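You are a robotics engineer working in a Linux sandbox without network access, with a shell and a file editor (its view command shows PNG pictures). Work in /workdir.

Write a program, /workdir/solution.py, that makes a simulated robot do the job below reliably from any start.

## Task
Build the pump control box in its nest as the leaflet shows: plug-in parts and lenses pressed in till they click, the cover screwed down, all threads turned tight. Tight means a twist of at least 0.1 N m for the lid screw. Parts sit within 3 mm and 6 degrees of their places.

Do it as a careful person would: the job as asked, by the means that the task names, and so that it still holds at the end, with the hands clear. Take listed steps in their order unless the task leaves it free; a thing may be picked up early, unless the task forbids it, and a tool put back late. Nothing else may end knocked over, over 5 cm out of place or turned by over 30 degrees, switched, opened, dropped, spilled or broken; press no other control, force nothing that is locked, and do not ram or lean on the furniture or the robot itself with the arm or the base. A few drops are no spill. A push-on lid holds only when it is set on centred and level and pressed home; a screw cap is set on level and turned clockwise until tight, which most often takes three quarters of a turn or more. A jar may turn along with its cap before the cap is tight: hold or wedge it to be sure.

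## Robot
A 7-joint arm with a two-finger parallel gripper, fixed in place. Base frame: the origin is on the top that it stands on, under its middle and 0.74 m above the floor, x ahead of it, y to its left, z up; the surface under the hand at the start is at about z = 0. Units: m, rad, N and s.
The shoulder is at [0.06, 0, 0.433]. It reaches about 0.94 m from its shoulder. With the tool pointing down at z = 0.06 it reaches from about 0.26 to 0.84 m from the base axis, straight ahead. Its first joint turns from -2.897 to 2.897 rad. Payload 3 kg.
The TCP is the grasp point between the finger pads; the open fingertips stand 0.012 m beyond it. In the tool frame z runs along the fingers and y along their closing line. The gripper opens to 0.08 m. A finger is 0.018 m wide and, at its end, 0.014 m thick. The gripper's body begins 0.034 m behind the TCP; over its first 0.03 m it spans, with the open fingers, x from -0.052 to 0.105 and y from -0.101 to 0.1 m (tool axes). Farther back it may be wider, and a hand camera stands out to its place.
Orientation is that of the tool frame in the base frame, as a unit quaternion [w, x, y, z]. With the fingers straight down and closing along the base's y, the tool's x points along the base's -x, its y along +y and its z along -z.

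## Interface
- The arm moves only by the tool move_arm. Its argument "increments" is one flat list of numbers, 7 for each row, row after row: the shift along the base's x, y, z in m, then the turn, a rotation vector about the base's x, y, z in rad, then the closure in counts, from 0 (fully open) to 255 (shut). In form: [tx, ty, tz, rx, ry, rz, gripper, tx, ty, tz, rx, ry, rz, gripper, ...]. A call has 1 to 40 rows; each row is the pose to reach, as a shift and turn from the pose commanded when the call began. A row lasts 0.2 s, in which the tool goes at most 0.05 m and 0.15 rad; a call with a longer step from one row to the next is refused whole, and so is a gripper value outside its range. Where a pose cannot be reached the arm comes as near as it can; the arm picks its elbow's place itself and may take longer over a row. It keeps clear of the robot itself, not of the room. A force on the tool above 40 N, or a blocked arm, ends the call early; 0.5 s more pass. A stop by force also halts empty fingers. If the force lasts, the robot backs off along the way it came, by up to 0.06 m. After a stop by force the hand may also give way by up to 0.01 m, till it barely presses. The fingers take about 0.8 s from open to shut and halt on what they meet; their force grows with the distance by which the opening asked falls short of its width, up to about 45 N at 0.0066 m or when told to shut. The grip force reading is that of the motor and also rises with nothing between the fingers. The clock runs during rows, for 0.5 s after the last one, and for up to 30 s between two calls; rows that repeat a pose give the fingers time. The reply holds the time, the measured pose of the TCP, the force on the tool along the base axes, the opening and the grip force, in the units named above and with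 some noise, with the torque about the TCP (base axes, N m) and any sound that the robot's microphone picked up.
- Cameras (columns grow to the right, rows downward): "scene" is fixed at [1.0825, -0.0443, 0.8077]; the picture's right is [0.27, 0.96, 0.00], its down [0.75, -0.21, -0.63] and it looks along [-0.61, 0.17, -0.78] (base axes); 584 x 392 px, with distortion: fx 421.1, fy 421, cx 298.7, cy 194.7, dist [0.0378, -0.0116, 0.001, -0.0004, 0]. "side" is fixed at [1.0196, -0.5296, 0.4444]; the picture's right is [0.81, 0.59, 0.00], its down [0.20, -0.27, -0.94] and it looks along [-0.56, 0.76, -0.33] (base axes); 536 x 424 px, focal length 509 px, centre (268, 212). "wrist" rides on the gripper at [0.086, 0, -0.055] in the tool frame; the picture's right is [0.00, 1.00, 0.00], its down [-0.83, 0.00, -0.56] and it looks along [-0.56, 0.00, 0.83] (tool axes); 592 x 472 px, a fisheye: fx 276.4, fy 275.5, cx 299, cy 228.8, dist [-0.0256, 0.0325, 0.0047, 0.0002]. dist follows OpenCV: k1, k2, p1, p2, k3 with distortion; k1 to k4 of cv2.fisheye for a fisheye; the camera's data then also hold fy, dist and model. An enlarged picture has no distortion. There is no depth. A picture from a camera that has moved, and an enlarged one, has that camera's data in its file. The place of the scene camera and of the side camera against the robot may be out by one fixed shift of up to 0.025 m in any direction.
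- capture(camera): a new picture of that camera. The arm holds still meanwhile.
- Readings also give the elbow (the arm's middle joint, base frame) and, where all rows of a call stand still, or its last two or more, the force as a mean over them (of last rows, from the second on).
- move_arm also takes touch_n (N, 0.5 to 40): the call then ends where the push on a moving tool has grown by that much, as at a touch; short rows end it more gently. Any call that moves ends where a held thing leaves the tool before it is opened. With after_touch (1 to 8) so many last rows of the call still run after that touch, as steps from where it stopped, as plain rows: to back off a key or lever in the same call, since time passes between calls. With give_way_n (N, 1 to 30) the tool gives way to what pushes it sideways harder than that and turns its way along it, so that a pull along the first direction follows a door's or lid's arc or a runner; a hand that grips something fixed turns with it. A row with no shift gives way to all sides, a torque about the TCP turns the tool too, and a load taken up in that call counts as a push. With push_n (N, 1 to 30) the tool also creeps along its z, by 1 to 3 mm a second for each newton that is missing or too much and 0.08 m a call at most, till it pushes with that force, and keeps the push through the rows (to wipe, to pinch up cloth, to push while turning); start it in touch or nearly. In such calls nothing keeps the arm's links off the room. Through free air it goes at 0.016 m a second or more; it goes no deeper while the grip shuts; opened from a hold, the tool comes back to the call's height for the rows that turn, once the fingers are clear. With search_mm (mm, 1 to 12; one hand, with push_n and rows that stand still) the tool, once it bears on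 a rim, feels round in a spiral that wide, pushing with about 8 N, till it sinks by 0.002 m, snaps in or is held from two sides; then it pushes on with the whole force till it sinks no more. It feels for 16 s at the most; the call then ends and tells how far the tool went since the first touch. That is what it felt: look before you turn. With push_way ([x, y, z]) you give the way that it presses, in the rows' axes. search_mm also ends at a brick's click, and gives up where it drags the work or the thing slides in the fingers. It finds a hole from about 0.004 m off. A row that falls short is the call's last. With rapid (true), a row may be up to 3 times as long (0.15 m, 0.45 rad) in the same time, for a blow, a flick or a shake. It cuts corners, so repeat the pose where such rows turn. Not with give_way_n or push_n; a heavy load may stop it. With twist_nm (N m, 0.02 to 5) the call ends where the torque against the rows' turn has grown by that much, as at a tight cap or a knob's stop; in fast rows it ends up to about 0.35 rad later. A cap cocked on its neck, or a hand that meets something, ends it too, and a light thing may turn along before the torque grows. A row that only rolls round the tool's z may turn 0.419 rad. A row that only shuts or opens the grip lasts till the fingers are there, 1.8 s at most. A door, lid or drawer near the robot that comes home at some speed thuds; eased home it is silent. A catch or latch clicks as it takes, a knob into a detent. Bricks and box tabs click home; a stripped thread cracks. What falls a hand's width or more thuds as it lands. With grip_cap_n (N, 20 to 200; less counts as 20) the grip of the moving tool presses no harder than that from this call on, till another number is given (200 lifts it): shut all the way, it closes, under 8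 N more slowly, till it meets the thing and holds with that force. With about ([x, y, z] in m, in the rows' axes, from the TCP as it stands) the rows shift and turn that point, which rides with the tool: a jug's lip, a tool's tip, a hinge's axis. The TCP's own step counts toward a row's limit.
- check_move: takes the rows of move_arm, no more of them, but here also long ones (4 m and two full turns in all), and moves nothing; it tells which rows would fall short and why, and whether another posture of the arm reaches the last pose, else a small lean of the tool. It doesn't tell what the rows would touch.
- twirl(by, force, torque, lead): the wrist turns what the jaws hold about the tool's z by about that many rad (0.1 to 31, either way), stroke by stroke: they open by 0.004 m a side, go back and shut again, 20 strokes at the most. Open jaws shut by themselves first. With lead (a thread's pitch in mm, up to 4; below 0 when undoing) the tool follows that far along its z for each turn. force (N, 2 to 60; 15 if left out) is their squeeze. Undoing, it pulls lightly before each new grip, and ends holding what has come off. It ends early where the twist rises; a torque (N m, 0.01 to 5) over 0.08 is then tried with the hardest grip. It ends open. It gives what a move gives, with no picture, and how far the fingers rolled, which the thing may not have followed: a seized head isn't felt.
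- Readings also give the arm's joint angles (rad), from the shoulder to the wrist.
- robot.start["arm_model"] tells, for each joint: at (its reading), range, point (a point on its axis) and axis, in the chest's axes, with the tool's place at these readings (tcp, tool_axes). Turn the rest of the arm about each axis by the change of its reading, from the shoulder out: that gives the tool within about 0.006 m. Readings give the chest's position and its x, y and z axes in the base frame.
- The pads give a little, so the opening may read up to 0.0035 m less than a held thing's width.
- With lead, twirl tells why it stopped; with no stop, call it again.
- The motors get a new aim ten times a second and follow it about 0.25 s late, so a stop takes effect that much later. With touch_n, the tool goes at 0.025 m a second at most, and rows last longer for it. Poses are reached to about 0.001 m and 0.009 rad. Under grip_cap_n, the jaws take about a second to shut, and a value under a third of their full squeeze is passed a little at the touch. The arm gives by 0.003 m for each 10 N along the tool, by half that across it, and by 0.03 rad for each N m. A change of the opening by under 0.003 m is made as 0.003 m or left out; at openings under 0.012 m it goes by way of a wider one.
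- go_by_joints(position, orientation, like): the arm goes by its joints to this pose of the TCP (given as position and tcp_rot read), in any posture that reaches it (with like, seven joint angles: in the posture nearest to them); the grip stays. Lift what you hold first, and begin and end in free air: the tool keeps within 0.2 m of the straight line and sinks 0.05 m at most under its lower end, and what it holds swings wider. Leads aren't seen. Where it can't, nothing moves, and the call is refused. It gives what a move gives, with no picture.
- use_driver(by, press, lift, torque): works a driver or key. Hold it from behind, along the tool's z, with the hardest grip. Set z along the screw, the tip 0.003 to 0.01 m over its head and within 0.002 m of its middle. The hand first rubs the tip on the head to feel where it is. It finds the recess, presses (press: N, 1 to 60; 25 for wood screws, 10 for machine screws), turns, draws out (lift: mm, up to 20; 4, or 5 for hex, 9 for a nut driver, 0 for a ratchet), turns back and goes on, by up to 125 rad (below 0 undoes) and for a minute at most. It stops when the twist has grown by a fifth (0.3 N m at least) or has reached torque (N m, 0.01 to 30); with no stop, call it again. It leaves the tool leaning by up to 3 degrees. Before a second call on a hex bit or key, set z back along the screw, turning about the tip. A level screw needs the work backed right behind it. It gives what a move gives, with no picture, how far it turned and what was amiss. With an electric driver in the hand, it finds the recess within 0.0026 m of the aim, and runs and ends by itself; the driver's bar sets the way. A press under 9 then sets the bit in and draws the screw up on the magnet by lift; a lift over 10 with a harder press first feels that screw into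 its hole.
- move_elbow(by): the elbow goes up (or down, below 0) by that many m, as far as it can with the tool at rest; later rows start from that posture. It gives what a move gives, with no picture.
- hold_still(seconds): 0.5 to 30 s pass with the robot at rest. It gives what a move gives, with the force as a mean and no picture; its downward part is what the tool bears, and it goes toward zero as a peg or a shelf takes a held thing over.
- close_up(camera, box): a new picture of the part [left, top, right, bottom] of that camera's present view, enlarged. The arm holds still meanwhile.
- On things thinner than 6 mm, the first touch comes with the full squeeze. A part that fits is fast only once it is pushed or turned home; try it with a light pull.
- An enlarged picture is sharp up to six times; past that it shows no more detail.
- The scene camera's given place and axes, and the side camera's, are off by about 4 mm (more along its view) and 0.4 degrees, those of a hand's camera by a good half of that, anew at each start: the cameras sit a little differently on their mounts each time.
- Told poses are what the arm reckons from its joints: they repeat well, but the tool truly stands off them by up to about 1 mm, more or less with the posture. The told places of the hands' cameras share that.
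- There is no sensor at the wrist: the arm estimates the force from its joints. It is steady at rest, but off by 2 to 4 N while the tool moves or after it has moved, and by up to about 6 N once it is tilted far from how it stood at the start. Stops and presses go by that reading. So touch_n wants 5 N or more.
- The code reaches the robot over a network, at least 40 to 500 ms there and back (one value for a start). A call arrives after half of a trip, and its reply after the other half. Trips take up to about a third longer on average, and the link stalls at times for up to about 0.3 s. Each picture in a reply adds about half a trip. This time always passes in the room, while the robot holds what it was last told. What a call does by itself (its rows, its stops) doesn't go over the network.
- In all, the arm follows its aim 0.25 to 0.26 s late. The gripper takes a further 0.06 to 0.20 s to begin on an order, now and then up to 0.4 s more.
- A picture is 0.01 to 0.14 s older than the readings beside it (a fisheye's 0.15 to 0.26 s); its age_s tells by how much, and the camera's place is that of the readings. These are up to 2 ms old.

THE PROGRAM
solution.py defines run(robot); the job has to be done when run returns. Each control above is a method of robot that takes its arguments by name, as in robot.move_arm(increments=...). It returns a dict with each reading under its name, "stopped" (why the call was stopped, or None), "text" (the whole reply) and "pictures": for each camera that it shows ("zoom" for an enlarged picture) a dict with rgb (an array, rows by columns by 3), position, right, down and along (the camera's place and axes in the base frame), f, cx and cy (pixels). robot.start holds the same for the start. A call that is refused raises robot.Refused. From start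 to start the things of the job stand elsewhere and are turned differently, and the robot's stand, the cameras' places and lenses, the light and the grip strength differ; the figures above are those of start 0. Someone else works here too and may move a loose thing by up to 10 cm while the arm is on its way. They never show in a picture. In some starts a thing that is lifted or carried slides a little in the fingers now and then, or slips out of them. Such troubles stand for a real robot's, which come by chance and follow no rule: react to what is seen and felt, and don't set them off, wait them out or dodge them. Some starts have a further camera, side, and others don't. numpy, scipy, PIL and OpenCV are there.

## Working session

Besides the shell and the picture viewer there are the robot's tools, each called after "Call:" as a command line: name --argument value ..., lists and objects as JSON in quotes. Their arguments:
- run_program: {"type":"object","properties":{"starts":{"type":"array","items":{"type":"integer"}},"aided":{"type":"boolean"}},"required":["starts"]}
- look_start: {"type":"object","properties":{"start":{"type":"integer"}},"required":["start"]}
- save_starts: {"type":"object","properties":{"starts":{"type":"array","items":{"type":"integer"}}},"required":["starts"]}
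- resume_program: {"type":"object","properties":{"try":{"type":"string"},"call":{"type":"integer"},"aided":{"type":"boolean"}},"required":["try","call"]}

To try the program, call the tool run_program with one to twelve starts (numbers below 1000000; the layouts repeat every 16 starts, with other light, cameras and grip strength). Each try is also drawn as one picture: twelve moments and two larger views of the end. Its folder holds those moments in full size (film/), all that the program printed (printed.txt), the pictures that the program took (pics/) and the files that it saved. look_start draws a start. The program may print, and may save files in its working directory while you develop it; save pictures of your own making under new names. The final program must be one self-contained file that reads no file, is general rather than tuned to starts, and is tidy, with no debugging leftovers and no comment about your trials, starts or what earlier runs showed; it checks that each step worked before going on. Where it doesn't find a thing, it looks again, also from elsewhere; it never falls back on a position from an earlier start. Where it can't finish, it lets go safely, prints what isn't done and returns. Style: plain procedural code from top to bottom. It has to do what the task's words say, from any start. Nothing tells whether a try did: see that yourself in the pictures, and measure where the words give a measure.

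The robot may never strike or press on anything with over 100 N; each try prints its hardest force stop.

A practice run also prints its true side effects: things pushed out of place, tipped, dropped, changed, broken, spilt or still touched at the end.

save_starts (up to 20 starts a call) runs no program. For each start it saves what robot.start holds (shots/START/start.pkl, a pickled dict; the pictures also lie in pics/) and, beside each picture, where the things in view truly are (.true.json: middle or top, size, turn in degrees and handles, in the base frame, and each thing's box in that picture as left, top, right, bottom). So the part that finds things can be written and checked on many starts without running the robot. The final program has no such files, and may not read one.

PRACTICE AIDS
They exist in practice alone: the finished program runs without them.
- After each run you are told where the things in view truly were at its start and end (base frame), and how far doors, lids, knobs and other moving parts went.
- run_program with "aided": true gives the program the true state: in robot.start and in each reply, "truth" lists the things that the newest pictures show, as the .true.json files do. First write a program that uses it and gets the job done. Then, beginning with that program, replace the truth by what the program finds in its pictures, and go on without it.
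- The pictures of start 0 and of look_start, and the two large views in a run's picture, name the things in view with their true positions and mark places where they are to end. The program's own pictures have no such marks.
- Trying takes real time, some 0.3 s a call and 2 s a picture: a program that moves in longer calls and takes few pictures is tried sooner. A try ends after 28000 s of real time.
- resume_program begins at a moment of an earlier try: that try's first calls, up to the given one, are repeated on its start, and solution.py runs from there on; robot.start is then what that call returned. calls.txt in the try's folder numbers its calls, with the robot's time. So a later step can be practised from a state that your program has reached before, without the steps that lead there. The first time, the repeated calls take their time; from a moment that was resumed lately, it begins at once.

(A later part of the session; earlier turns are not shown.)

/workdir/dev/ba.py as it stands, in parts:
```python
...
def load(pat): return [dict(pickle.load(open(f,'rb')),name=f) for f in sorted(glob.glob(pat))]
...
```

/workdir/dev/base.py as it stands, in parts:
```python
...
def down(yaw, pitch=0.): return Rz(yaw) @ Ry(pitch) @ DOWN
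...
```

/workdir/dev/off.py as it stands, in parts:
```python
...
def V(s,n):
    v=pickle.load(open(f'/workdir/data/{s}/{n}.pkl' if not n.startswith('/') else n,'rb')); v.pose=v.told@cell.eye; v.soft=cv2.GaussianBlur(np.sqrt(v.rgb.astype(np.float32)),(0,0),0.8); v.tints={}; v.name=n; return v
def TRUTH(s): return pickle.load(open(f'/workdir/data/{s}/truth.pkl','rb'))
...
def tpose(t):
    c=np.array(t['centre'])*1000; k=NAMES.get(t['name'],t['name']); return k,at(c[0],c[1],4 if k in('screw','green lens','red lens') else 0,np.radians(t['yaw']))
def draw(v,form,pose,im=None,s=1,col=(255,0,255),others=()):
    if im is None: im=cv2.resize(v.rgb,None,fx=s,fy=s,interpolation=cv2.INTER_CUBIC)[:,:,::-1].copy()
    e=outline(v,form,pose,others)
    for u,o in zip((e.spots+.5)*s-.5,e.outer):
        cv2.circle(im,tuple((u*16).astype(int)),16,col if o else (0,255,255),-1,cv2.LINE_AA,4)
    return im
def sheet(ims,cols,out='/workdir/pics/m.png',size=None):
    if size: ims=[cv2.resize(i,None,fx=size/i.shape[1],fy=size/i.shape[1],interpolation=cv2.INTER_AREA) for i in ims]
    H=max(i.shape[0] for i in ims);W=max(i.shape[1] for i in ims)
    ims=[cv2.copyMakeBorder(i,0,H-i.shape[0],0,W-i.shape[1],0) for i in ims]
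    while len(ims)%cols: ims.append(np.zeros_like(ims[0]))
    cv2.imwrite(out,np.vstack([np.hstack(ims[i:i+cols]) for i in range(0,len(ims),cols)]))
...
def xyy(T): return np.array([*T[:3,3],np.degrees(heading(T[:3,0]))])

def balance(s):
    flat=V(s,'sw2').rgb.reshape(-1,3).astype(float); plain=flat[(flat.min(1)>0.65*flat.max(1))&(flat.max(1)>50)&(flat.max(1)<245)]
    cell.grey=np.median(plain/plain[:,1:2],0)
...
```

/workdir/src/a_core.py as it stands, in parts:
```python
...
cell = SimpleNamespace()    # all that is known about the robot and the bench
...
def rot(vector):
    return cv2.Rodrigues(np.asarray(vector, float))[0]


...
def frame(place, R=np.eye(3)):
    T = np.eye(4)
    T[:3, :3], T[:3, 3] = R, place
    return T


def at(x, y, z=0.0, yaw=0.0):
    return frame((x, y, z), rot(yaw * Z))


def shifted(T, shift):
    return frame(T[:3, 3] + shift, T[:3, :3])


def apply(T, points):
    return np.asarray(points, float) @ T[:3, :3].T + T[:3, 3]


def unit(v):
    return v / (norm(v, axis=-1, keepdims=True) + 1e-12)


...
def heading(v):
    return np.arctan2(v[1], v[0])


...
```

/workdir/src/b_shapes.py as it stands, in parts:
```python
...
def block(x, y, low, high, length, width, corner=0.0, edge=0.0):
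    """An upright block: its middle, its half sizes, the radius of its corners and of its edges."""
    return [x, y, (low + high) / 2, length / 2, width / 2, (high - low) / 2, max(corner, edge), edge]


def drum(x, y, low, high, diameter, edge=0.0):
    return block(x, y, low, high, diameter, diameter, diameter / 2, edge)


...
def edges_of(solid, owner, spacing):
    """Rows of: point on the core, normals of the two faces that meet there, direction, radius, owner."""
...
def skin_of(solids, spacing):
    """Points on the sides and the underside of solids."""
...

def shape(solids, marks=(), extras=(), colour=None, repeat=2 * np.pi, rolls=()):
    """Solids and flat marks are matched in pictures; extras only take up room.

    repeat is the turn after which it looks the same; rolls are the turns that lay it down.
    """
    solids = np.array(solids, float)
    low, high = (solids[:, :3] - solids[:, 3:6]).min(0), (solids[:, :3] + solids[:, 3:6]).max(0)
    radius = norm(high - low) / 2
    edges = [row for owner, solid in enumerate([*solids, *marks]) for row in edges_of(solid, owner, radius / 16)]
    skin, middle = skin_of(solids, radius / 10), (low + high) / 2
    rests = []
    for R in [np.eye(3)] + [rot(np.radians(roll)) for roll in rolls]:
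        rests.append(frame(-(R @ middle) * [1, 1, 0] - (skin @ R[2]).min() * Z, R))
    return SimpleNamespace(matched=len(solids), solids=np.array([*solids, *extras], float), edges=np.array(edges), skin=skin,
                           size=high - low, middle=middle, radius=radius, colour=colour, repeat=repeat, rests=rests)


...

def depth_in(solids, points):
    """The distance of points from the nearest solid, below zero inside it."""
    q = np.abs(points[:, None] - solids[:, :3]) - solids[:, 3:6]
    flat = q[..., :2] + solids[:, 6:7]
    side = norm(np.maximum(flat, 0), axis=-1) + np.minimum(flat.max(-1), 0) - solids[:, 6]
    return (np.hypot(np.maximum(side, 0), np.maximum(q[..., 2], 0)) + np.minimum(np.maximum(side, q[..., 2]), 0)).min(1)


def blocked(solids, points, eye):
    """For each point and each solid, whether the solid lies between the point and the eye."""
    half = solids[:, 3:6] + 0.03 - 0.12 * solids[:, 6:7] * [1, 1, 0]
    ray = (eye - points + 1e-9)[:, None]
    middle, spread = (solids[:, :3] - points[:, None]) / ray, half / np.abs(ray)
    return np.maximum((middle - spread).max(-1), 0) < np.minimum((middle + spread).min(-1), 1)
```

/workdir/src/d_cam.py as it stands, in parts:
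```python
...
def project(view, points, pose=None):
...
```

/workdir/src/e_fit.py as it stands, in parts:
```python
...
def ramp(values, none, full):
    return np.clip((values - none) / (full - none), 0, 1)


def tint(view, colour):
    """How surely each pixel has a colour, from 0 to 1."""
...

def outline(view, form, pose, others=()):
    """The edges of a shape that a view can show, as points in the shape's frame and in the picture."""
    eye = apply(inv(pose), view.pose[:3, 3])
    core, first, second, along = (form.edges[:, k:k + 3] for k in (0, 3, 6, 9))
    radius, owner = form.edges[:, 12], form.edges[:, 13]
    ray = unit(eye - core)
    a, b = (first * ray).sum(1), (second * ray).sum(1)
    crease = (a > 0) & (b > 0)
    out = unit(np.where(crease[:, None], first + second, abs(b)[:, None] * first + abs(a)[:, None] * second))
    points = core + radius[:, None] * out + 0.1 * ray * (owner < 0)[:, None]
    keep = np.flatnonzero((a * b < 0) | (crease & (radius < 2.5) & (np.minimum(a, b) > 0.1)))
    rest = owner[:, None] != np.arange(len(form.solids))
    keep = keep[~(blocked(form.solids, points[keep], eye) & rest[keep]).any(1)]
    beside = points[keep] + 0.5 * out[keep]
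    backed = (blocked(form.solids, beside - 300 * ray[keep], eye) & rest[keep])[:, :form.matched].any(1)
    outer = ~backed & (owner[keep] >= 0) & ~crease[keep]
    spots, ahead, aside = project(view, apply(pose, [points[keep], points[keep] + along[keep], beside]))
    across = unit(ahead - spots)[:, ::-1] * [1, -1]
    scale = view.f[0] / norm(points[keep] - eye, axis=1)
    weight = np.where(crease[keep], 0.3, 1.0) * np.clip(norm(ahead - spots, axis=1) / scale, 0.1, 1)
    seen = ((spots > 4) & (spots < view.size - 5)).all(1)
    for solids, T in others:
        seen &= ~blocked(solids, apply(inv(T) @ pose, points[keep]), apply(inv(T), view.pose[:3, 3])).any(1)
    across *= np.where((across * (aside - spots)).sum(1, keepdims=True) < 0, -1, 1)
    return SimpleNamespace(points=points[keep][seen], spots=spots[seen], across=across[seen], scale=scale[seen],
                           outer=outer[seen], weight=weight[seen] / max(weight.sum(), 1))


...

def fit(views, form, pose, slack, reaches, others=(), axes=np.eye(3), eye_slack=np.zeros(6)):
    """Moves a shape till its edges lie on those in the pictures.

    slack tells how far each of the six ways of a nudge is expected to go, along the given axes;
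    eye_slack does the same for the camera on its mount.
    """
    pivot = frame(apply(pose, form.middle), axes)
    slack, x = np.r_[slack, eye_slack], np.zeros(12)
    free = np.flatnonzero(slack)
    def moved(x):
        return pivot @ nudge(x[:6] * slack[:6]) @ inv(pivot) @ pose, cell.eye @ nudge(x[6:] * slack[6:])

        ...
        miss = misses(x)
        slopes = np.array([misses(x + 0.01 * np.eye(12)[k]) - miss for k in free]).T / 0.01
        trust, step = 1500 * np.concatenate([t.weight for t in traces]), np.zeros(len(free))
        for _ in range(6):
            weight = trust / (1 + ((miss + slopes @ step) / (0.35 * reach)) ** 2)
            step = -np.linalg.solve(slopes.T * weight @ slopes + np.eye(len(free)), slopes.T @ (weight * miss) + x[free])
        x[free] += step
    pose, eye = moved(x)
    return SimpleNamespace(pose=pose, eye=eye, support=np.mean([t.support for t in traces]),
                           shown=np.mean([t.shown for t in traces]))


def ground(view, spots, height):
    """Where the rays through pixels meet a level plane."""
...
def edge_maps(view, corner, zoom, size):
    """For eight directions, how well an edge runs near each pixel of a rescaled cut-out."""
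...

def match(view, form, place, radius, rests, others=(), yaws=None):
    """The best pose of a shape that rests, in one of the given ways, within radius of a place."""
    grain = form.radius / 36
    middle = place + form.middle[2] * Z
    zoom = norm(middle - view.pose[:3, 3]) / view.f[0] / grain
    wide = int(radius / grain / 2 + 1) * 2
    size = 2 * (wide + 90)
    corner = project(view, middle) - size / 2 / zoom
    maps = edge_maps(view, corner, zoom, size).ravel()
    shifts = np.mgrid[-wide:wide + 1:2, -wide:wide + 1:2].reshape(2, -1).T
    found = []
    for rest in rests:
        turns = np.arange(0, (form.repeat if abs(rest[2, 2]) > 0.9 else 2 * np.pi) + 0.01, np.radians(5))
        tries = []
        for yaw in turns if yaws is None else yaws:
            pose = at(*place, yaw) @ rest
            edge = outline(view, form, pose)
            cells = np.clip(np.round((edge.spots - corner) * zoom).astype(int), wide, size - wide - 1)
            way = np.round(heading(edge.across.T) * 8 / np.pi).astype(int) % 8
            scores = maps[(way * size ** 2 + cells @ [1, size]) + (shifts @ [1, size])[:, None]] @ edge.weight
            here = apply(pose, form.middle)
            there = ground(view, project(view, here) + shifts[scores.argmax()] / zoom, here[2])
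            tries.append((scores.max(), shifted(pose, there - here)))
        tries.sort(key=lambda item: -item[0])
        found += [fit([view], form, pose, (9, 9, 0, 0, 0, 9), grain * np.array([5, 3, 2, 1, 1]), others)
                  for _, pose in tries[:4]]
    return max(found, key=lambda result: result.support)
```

```bash
cd /workdir && python3 - <<'E'
s=open('src/b_shapes.py').read()
a=s.index('def shape('); b=s.index('def depth_in')
s=s[:a]+'''def shape(solids, colour, marks=(), extras=(), signs=(), repeat=2 * np.pi, rolls=(), **handling):
    """Solids and flat marks are matched in pictures, extras only take up room, signs are coloured spots.

    repeat is the turn after which it looks the same; rolls are the turns that lay it down.
    handling: the solid to take it by, how far the fingers may overlap that, the depth of its
    seat, and whether it clicks there.
    """
    solids = np.array(solids, float)
    low, high = (solids[:, :3] - solids[:, 3:6]).min(0), (solids[:, :3] + solids[:, 3:6]).max(0)
    radius, middle = norm(high - low) / 2, (low + high) / 2
    edges = [row for owner, solid in enumerate([*solids, *marks]) for row in edges_of(solid, owner, radius / 16)]
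    skin = skin_of(solids, radius / 10)
    rests = [frame(-(R @ middle) * [1, 1, 0] - (skin @ R[2]).min() * Z, R)
             for R in map(rot, np.radians([(0, 0, 0), *rolls]))]
    return SimpleNamespace(solids=np.array([*solids, *extras], float), matched=len(solids), edges=np.array(edges),
                           skin=skin, size=high - low, middle=middle, radius=radius, colour=colour,
                           signs=signs or [(colour, middle + 0.7 * (skin[::7] - middle))], repeat=repeat, rests=rests,
                           patch=0.15 * radius ** 2, **{"handle": 0, "clicks": False, **handling})


def plug(length, width, height, colour):
    return shape([block(0, 0, 8, height, length, width, edge=1.0), block(0, 0, 0, 8, length - 3, width - 3)], colour,
                 repeat=np.pi, rolls=[(90, 0, 0), (0, 90, 0), (180, 0, 0)], overlaps=(14, 10, 7, 5), entry=9, clicks=True)


def lens(colour):
    return shape([drum(0, 0, 6, 20, 16.8, edge=4), drum(0, 0, 0, 6, 12)], colour,
                 repeat=0, rolls=[(90, 0, 0), (180, 0, 0)], overlaps=(12, 9), entry=6, clicks=True)


def streak(x0, x1, y, z):
    return np.linspace((x0, y, z), (x1, y, z), 9)


SHAPES = {
    "mains plug": plug(26, 12, 25, "orange"),
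    "motor plug": plug(33, 12, 25, "green"),
    "sensor plug": plug(19, 12, 25, "grey"),
    "fuse": plug(28, 10, 24, "red"),
    "module": plug(35, 8, 32, "yellow"),
    "relay": plug(29, 17, 36, "blue"),
    "capacitor": shape([drum(0, 0, 8, 43, 28, edge=1.0), drum(0, 0, 0, 8, 23)], "grey",
                       repeat=0, rolls=[(90, 0, 0), (180, 0, 0)], overlaps=(14, 10, 7), entry=9, clicks=True),
    "grommet": shape([block(0, 0, 0, 18, 20.5, 10.9), *(block(0, y, 0, 18, 26, 3.55) for y in (-3.73, 3.73))], "black",
                     repeat=np.pi, rolls=[(90, 0, 0), (0, 90, 0)], overlaps=(12, 8, 5), entry=18),
    "green lens": lens("green"),
    "red lens": lens("red"),
    "screw": shape([drum(0, 0, 20, 24, 10.8, edge=0.8), drum(0, 0, 0, 20, 6)], "grey",
                   repeat=0, rolls=[(83, 0, 0), (180, 0, 0)], overlaps=(3.6,), entry=16),
}

SOCKETS = [("relay", 46, 34), ("capacitor", -46, 32), ("module", 0, 36), ("fuse", -46, -4), ("fuse", 46, -4),
           ("sensor plug", 46, -40), ("motor plug", 0, -40), ("mains plug", -46, -40)]

SHAPES["board"] = shape(
    [block(0, 0, 0, 2, 150, 114, corner=3), block(0, -4, 2, 28, 28, 20),
     *(block(x, y, 2, 11, *(SHAPES[kind].size[:2] + 2.6), corner=15.3 * (kind == "capacitor")) for kind, x, y in SOCKETS)],
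    "green", marks=[drum(x, y, 2, 2, 6) for x in (-68, 68) for y in (-50, 50)],
    signs=[("green", np.r_[streak(-60, 60, 53, 2), streak(-60, 60, -53, 2), streak(-70, 70, 14, 2)]),
           ("yellow", np.r_[streak(-16, 16, 31.7, 10), streak(-16, 16, 40.3, 10)])],
    handle=1, overlaps=(14, 10), entry=8)

SHAPES["cover"] = shape(
    [block(0, 0, 0, 42, 200, 152, corner=5, edge=2), block(0, 0, 42, 58, 82, 37, edge=2)], "teal",
    marks=[*(drum(x, 0, 42, 42, 6.4) for x in (-86, 86)), *(drum(x, -48, 42, 42, 12) for x in (-26, 26)),
           block(0, 50, 42, 42, 36.6, 14)],
    signs=[("teal", np.r_[streak(-80, 80, 30, 42), streak(-80, 80, -30, 42)]),
           ("yellow", np.r_[streak(-16, 16, 45, 42), streak(-16, 16, 55, 42)])],
    handle=1, overlaps=(13, 10), entry=14)

SHAPES["base"] = shape(
    [block(0, 0, 10, 14, 200, 152, corner=5), block(0, 74.5, 14, 32, 192, 3),
     *(block(x, 0, 14, 32, 3, 144) for x in (-98.5, 98.5)),
     *(block(x, -74.5, 14, 32, length, 3) for x, length in ((-76.25, 39.5), (-23, 25), (23, 25), (76.25, 39.5))),
     *(drum(x, 0, 14, 70.7, 12) for x in (-86, 86))], "teal",
    marks=[*(drum(x, 0, 70.7, 70.7, 5.2) for x in (-86, 86)),
           *(drum(x, y, 20, 20, 9.8) for x in (-68, 68) for y in (-42, 58))],
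    extras=[block(0, 0, 0, 10, 236, 188), *(block(x, y, 14, 40, 12, 12) for x in (-91, 91) for y in (-67, 67))])

SHAPES["strip"] = shape([block(67.5, 0, 0, 8, 167, 32, corner=4), block(112.5, 0, 8, 14, 73, 22, corner=3)], "green",
                        signs=[("green", streak(-3, 3, 0, 18)), ("red", streak(42, 48, 0, 18))])
SHAPES["driver"] = shape([block(0, 0, 0, 65, 70, 106)], "black", repeat=np.pi,
                         extras=[drum(0, 0, 65, 125, 36), block(0, 0, 110, 250, 56, 56, corner=12)])
SHAPES["leaflet"] = shape([block(0, 0, -1, 0, 422, 303)], "teal", extras=[block(0, 0, -20, -1.2, 422, 303)],
                          signs=[("teal", np.vstack([streak(-190, 190, y, 0) for y in (-110, -20, 70)]))])
SHAPES["base"].rests = SHAPES["strip"].rests = [np.eye(4)]
SHAPES["leaflet"].rests = [frame(135 * Z, rot(np.radians(60) * X))]
SHAPES["strip"].patch = 100

STAND = np.array([block(-62, 40, 65, 100, 418, 350), block(20, 0, 100, 245, 230, 190, corner=90),
                  drum(60, 0, 100, 520, 120), drum(-200, 150, 0, 900, 120)])


def hand_solids(opening):
    """What of the hand hides things from its camera, in the tool frame."""
    return np.array([block(0, 0, -110, -31, 30, 204),
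                     *(block(0, side * (opening / 2 + 7), -7, 12.5, 19, 14) for side in (-1, 1)),
                     *(block(0, side * (opening / 2 + 16), -35, -7, 24, 30) for side in (-1, 1))])


'''+s[b:]
open('src/b_shapes.py','w').write(s)

s=open('src/e_fit.py').read()
s=s.replace("""    seen = ((spots > 4) & (spots < view.size - 5)).all(1)
""","""    seen = ((spots > 4) & (spots < view.size - 5)).all(1) & (ray[keep] @ pose[:3, :3].T @ view.pose[:3, 2] < -0.5)
""")
s=s.replace("""    return SimpleNamespace(pose=pose, eye=eye, support=np.mean([t.support for t in traces]),
                           shown=np.mean([t.shown for t in traces]))
""","""    return SimpleNamespace(pose=pose, eye=eye, shown=np.mean([t.shown for t in traces]),
                           support=np.mean([t.support * signs_agree(t.view, form, pose, others) for t in traces]))
""")
s=s.replace('''def fit(views''','''def signs_agree(view, form, pose, others):
    """How well the picture has a shape's colours where they belong, from 0 to 1."""
    agree = 1.0
    for colour, points in form.signs:
        points = apply(pose, points)
        u, v = np.round(project(view, points[in_sight(view, points, others)])).astype(int).T
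        if len(u) > 2:
            agree *= ramp(tint(view, colour)[v, u].mean(), -0.1, 0.25)
    return agree


def fit(views''')
s=s.replace('''def outline(''','''def in_sight(view, points, others):
    """Which points lie in the picture with nothing in front of them."""
    eye, spots = view.pose[:3, 3], project(view, points)
    seen = ((spots > 4) & (spots < view.size - 5)).all(1) & (unit(points - eye) @ view.pose[:3, 2] > 0.5)
    for solids, T in others:
        seen &= ~blocked(solids, apply(inv(T), points), apply(inv(T), eye)).any(1)
    return seen


def outline(''')
a=s.index("    seen = ((spots > 4) & (spots < view.size - 5)).all(1) & (ray[keep]"); b=s.index("    across *= np.where")
s=s[:a]+"    seen = in_sight(view, apply(pose, points[keep]), others)\n"+s[b:]
a=s.index("def match(")
s=s[:a]+'''def match(view, form, place, radius, rests, others):
    """The best pose of a shape that rests, in one of the given ways, within radius of a place."""
    grain = form.radius / 36
    middle = place + apply(rests[0], form.middle)[2] * Z
    zoom = norm(middle - view.pose[:3, 3]) / view.f[0] / grain
    wide = int(radius / grain / 2 + 1) * 2
    size = 2 * (wide + 100)
    corner = project(view, middle) - size / 2 / zoom
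    maps = edge_maps(view, corner, zoom, size).ravel()
    shifts = np.mgrid[-wide:wide + 1:2, -wide:wide + 1:2].reshape(2, -1).T
    found = []
    for rest in rests:
        scores, poses = [], []
        for yaw in np.arange(0, (form.repeat if abs(rest[2, 2]) > 0.9 else 2 * np.pi) + 0.01, np.radians(5)):
            pose = at(*place, yaw) @ rest
            edge = outline(view, form, pose)
            cells = np.clip(np.round((edge.spots - corner) * zoom).astype(int), wide, size - wide - 1)
            way = np.round(heading(edge.across.T) * 8 / np.pi).astype(int) % 8
            score = maps[(way * size ** 2 + cells @ [1, size]) + (shifts @ [1, size])[:, None]] @ edge.weight
            here = apply(pose, form.middle)
            there = ground(view, project(view, here) + shifts[score.argmax()] / zoom, here[2])
            scores.append(score.max())
            poses.append(shifted(pose, there - here))
        scores = np.array(scores)
        peaks = scores * (scores >= np.maximum(np.roll(scores, 1), np.roll(scores, -1)))
        found += [fit([view], form, poses[k], (9, 9, grain / 2, 0, 0, 9), grain * np.array([6, 4, 3, 2, 1, 1]), others)
                  for k in np.argsort(-peaks)[:4]]
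    return max(found, key=lambda result: result.support * min(result.shown, 0.7))
'''
open('src/e_fit.py','w').write(s)
E
cat > src/f_world.py <<'E'


# ---------------------------------------------------------------- what lies where

def things(kind):
    return [thing for thing in cell.things if thing.kind == kind]


def is_small(thing):
    return thing.form.radius < 50


def middle_of(thing):
    return apply(thing.pose, thing.form.middle)


def obstacles(*skipped):
    """The solids and poses of all that stands about."""
    return [(STAND, np.eye(4))] + [(thing.form.solids, thing.pose) for thing in cell.things
                                   if thing.pose is not None and thing not in (cell.held, *skipped)]


def screens(view, thing):
    """All that may hide a thing in a view."""
    held = [(cell.held.form.solids, view.tool @ cell.grip)] if cell.held not in (None, thing) else []
    doubted = [other for other in cell.things if not other.sure]
    return obstacles(thing, *doubted) + held + [(hand_solids(view.gap), view.tool)]


def is_sharp(view, form, place):
    """Whether a shape at that place is within a view, and large enough there to be told."""
    ray = place - view.pose[:3, 3]
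    return in_sight(view, place[None], ())[0] and form.radius * view.f[0] / norm(ray) > 26


def on_bench(place):
    x, y, _ = apply(inv(cell.base.pose), place) if cell.base.sure else (0, 0, 0)
    return -700 < x < 560 and -290 < y < 380 and norm(place[:2]) < 1050


def note_pose(thing, pose, view):
    """Takes a measured pose over, unless a nearer look has told the same."""
    distance = norm(apply(pose, thing.form.middle) - view.pose[:3, 3])
    if not thing.sure or distance < 1.3 * thing.seen_from or norm(pose[:3, 3] - thing.pose[:3, 3]) > 5:
        thing.pose, thing.seen_from = pose, distance
    thing.sure = True


def recheck(view, thing):
    """Measures a thing anew. Gives whether it is still there, or None if the view can't tell."""
    if not is_sharp(view, thing.form, middle_of(thing)):
        return None
    others = screens(view, thing)
    result = fit([view], thing.form, thing.pose, (4, 4, 0.5, 0, 0, 4), (4, 3, 2, 1, 0.6, 0.6), others)
    if result.shown < (0.55 if is_small(thing) else 0.3):
        return None
    if result.support < 0.6 and is_small(thing):
        place = middle_of(thing) * [1, 1, 0]
        result = match(view, thing.form, place, 10, [shifted(thing.pose, -place)], others)
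    if result.support < 0.5:
        return False
    note_pose(thing, result.pose, view)
    return True


def unexplained(view, thing):
    """The pixels that have a thing's colour and belong to nothing that is known."""
    mask = (tint(view, thing.form.colour) > 0.5).astype(np.uint8)
    if thing.form.colour == "grey":
        mask &= cv2.morphologyEx(view.soft[..., 1], cv2.MORPH_GRADIENT, np.ones((3, 3))) > 0.6
    known = [(STAND, np.eye(4)), (hand_solids(view.gap), view.tool)]
    for other in cell.things:
        if other.sure:
            floor = thing.fallen and not is_small(other) and other.form.colour != thing.form.colour
            known.append((other.form.solids[int(floor):], view.tool @ cell.grip if other is cell.held else other.pose))
    for solids, T in known:
        for solid in solids:
            corners = apply(T, solid[:3] + (solid[3:6] + 2) * LATTICE)
            corners = corners[unit(corners - view.pose[:3, 3]) @ view.pose[:3, 2] > 0.15]
            if len(corners) > 2:
                cv2.fillConvexPoly(mask, cv2.convexHull(project(view, corners).astype(np.int32)), 0)
    return mask


def floor_under(view, spot, rise):
    """The place on the highest floor over which a pixel shows something, rise mm above it."""
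    places = [ground(view, spot, rise) - rise * Z]
    for host in cell.things:
        if host.sure and host.kind in ("base", "board", "cover", "strip") and host is not cell.held:
            floor = host.form.solids[0]
            place = ground(view, spot, host.pose[2, 3] + floor[2] + floor[5] + rise) - rise * Z
            if (np.abs(apply(inv(host.pose), place) - floor[:3]) < floor[3:6])[:2].all():
                places.append(place)
    return max(places, key=lambda place: place[2])


def seek(view, thing):
    """Looks for a thing among the patches of a view that nothing else explains."""
    form, others = thing.form, screens(view, thing)
    rests = form.rests if thing.fallen else form.rests[:1]
    rise = np.mean([apply(rest, form.middle)[2] for rest in rests])
    scale = view.f[0] / (1.2 * (view.pose[2, 3] - rise))
    if form.radius * scale < 20:
        return
    bridge = np.ones((int(0.15 * form.radius * scale) * 2 + 1,) * 2)
    mask = cv2.morphologyEx(unexplained(view, thing), cv2.MORPH_CLOSE, bridge)
    _, _, sizes, spots = cv2.connectedComponentsWithStats(mask)
    found = []
    for area, spot in zip(sizes[1:, cv2.CC_STAT_AREA], spots[1:]):
        place = floor_under(view, spot, rise) if thing.fallen else ground(view, spot, rise) - rise * Z
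        area = area * (norm(place + rise * Z - view.pose[:3, 3]) / view.f[0]) ** 2
        if form.patch < area < 12 * form.radius ** 2 and on_bench(place) and is_sharp(view, form, place + rise * Z):
            result = match(view, form, place, 6 + form.radius * (0.8 if thing.fallen else 0.3), rests, others)
            if result.support < 0.7 and not is_small(thing):
                result = match(view, form, result.pose[:3, 3] * [1, 1, 0], 0.1 * form.radius, rests, others)
            if result.shown > 0.5 and result.support > (0.68 if thing.sure else 0.58):
                found.append(result)
    if found:
        thing.sure = False
        note_pose(thing, max(found, key=lambda result: result.support).pose, view)
        if thing.kind == "strip":
            for part, x in zip(things("green lens") + things("red lens") + things("screw"), (0, 45, 90, 135)):
                part.pose, part.sure, part.loose = thing.pose @ at(x, 0, 4), True, False


def scan(view):
    """Checks the loose things that a view shows, and looks in it for those that are missing or have moved."""
    open_cases = []
    for thing in cell.things:
        if thing is not cell.held and (thing.loose or not thing.sure):
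            there = recheck(view, thing) if thing.sure else False
            thing.sure = there is not False
            if there is False or (there is None and is_small(thing)):
                open_cases.append(thing)
    for thing in sorted(open_cases, key=lambda thing: (thing.sure, not is_small(thing) and thing.kind == "cover" and -1)):
        if thing.fallen or thing.kind not in ("green lens", "red lens", "screw"):
            seek(view, thing)
E
python3 - <<'E'
s=open('/workdir/src/f_world.py').read()
s=s.replace('''key=lambda thing: (thing.sure, not is_small(thing) and thing.kind == "cover" and -1)):''','''key=lambda thing: thing.sure):''')
s=s.replace('''def things(kind):''','''KINDS = ["cover", "base", "leaflet", "board", "driver", "strip", "relay", "module", "motor plug", "mains plug",
         "fuse", "fuse", "grommet", "grommet", "grommet", "capacitor", "sensor plug",
         "green lens", "red lens", "screw", "screw"]
LATTICE = np.array(list(itertools.product(np.linspace(-1, 1, 5), repeat=3)))


def new_thing(number, kind):
    """sure: it was last seen at its pose; loose: it stands free; fallen: it may lie anyhow; done: it is built in."""
    return SimpleNamespace(number=number, kind=kind, form=SHAPES[kind], pose=None, seen_from=np.inf, sure=False,
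                           loose=kind not in ("base", "strip", "driver", "leaflet"), fallen=False, done=False)


def things(kind):''')
open('/workdir/src/f_world.py','w').write(s)
E
cat >> dev/off.py <<'E'
def fresh():
    cell.things=[new_thing(*it) for it in enumerate(KINDS)]; cell.base=things('base')[0]; cell.held=None
def drawall(v):
    im=None
    for t in cell.things:
        if t.sure and t is not cell.held: im=draw(v,t.form,t.pose,im,others=screens(v,t))
    return im if im is not None else v.rgb[:,:,::-1].copy()
E
cat > dev/t6.py <<'E'
exec(open('/workdir/dev/off.py').read())
EY=pickle.load(open('/workdir/dev/eyes.pkl','rb')); ims=[]
_m=match
def match(v,f,*a):
    r=_m(v,f,*a); LOG.append('%s:%s %.2f/%.2f'%(v.name,[k for k in SHAPES if SHAPES[k] is f][0][:3],r.support,r.shown)); return r
for s in range(16):
    B,T=TRUTH(s); cell.eye=np.eye(4); balance(s); fresh(); t0=time.time(); LOG=[]
    for k in range(4): v=V(s,f'sw{k}'); scan(v)
    o=''
    for t in cell.things[:6]:
        if not t.sure: o+=f' {t.kind} NONE'; continue
        P=B
        for q in T:
            if tpose(q)[0]==t.kind: P=tpose(q)[1]
        o+=f' {t.kind[:3]} {xyy(inv(P)@t.pose)[[0,1,3]].round().astype(int)}'
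    print(s,o,'%.1f'%(time.time()-t0))
    if s in(0,9,14): print(LOG)
    ims.append(drawall(V(s,'sw2')))
sheet(ims,4,size=460)
E
python3 dev/t6.py
```

```text
0  cover NONE bas [-4  0  0] lea [-21 400 178] board NONE dri [406  18 178] str [180  32   0] 6.5
['sw0:cov 0.46/0.48', 'sw0:cov 0.52/0.41', 'sw0:bas 0.75/0.51', 'sw0:dri 0.76/1.00', 'sw0:str 0.04/0.91', 'sw0:str 0.07/1.00', 'sw0:str 0.12/1.00', 'sw0:str 0.12/1.00', 'sw1:cov 0.11/1.00', 'sw1:cov 0.06/1.00', 'sw1:lea 0.24/1.00', 'sw1:lea 0.29/1.00', 'sw1:boa 0.73/0.64', 'sw1:str 0.05/0.92', 'sw1:str 0.05/1.00', 'sw1:str 0.05/1.00', 'sw1:str 0.12/0.82', 'sw1:str 0.05/1.00', 'sw1:str 0.05/1.00', 'sw1:str 0.05/1.00', 'sw1:str 0.05/1.00', 'sw1:str 0.05/1.00', 'sw1:str 0.05/1.00', 'sw1:str 0.05/1.00', 'sw1:str 0.05/1.00', 'sw2:cov 0.76/0.45', 'sw2:cov 0.07/1.00', 'sw2:cov 0.07/1.00', 'sw2:lea 0.19/0.58', 'sw2:lea 0.33/0.37', 'sw2:lea 0.47/0.81', 'sw2:lea 0.88/0.84', 'sw2:str 0.14/0.89', 'sw2:str 0.14/0.84', 'sw2:str 0.11/1.00', 'sw2:str 0.11/0.74', 'sw2:str 0.79/1.00', 'sw2:str 0.15/1.00', 'sw2:str 0.15/1.00', 'sw2:str 0.04/1.00', 'sw2:str 0.04/1.00', 'sw2:str 0.05/1.00', 'sw2:str 0.05/1.00', 'sw2:str 0.05/0.83', 'sw2:str 0.05/0.83', 'sw3:cov 0.54/1.00', 'sw3:cov 0.54/1.00', 'sw3:cov 0.06/0.96', 'sw3:cov 0.06/0.95']
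1  cover NONE bas [-3 -1  0] leaflet NONE board NONE dri [ 412   17 -178] str [172  30   0] 9.5
2  cover NONE bas [-3 -4  0] leaflet NONE board NONE dri [411  17   0] str [167  32   0] 7.4
3  cover NONE bas [-4 -4  0] leaflet NONE board NONE dri [ 406   18 -179] str [185  32   0] 8.6
4  cover NONE bas [-4 -4  0] leaflet NONE board NONE dri [411  17   1] str [184  32   0] 8.1
5  cover NONE bas [-1  3 -1] lea [ 71 302  16] board NONE dri [409  19 180] str [180  31   0] 8.7
6  cover NONE bas [-1 -2  0] lea [114 224   0] board NONE dri [416  15   1] str [184  30   0] 5.1
7  cover NONE bas [-2 -1  0] leaflet NONE boa [-3 -3  0] dri [412  18   0] str [182  31   0] 7.8
8  cover NONE bas [ 0  1 -1] leaflet NONE boa [ 3 -1  0] dri [419  14 179] str [180  34  -1] 6.2
9  cov [   3    0 -180] bas [-4 -3  0] leaflet NONE board NONE dri [403  14  -2] str [176  38  -2] 3.7
['sw0:cov 0.46/0.50', 'sw0:cov 0.52/0.41', 'sw0:bas 0.74/0.51', 'sw0:dri 0.76/1.00', 'sw0:str 0.59/1.00', 'sw0:str 0.60/1.00', 'sw0:str 0.05/1.00', 'sw0:str 0.07/0.85', 'sw1:cov 0.11/1.00', 'sw1:cov 0.09/1.00', 'sw1:lea 0.31/0.56', 'sw1:lea 0.29/0.59', 'sw1:boa 0.80/0.51', 'sw2:cov 0.79/0.30', 'sw2:cov 0.10/1.00', 'sw2:cov 0.14/1.00', 'sw2:lea 0.42/0.84', 'sw2:lea 0.37/1.00', 'sw3:cov 0.73/0.72', 'sw3:cov 0.10/1.00', 'sw3:cov 0.10/1.00', 'sw3:cov 0.11/1.00', 'sw3:cov 0.10/1.00', 'sw3:lea 0.45/0.80', 'sw3:lea 0.53/0.80']
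10  cover NONE bas [1 1 0] lea [ 40 322  18] board NONE dri [ 412   24 -180] str [181  42   0] 5.1
11  cover NONE bas [1 0 0] leaflet NONE board NONE dri [407  20   0] str [179  39   0] 5.3
12  cover NONE bas [-1 -2  0] leaflet NONE board NONE dri [420  21   1] str [185  35   0] 6.4
13  cover NONE bas [1 0 0] leaflet NONE board NONE dri [ 413   18 -179] str [180  40  -3] 4.4
14  cover NONE bas [-1 -1  0] lea [-92 240  -9] board NONE dri [ 412   17 -178] str [181  31   0] 7.6
['sw0:cov 0.15/1.00', 'sw0:cov 0.15/1.00', 'sw0:cov 0.17/1.00', 'sw0:cov 0.10/1.00', 'sw0:cov 0.23/0.71', 'sw0:cov 0.18/0.71', 'sw0:bas 0.71/1.00', 'sw0:bas 0.36/1.00', 'sw0:bas 0.41/1.00', 'sw0:bas 0.26/0.85', 'sw0:bas 0.27/0.93', 'sw0:lea 0.52/0.50', 'sw0:lea 0.53/0.51', 'sw0:dri 0.40/1.00', 'sw0:dri 0.36/1.00', 'sw0:dri 0.16/0.74', 'sw0:dri 0.20/0.73', 'sw0:dri 0.35/1.00', 'sw0:dri 0.34/1.00', 'sw0:dri 0.79/1.00', 'sw0:str 0.05/1.00', 'sw0:str 0.05/1.00', 'sw0:str 0.04/1.00', 'sw0:str 0.05/1.00', 'sw0:str 0.07/1.00', 'sw0:str 0.08/0.85', 'sw0:str 0.04/1.00', 'sw0:str 0.05/1.00', 'sw0:str 0.26/1.00', 'sw0:str 0.21/1.00', 'sw0:str 0.04/1.00', 'sw0:str 0.04/1.00', 'sw1:cov 0.80/0.19', 'sw1:cov 0.08/1.00', 'sw1:cov 0.10/1.00', 'sw1:lea 0.43/0.95', 'sw1:lea 0.46/0.95', 'sw1:boa 0.85/0.34', 'sw1:str 0.07/0.81', 'sw1:str 0.31/0.41', 'sw1:str 0.76/1.00', 'sw1:str 0.04/1.00', 'sw1:str 0.04/1.00', 'sw1:str 0.04/1.00', 'sw1:str 0.04/1.00', 'sw1:str 0.04/1.00', 'sw1:str 0.04/1.00', 'sw1:str 0.05/1.00', 'sw1:str 0.05/1.00', 'sw2:cov 0.25/0.92', 'sw2:cov 0.25/0.92', 'sw2:cov 0.05/1.00', 'sw2:cov 0.04/1.00', 'sw2:lea 0.21/1.00', 'sw2:lea 0.25/0.83', 'sw2:lea 0.45/0.75', 'sw2:lea 0.67/0.70', 'sw3:cov 0.27/0.90', 'sw3:cov 0.27/0.90']
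15  cover NONE bas [ 0  4 -1] leaflet NONE board NONE dri [410  15 179] str [182  33  -1] 8.3
```

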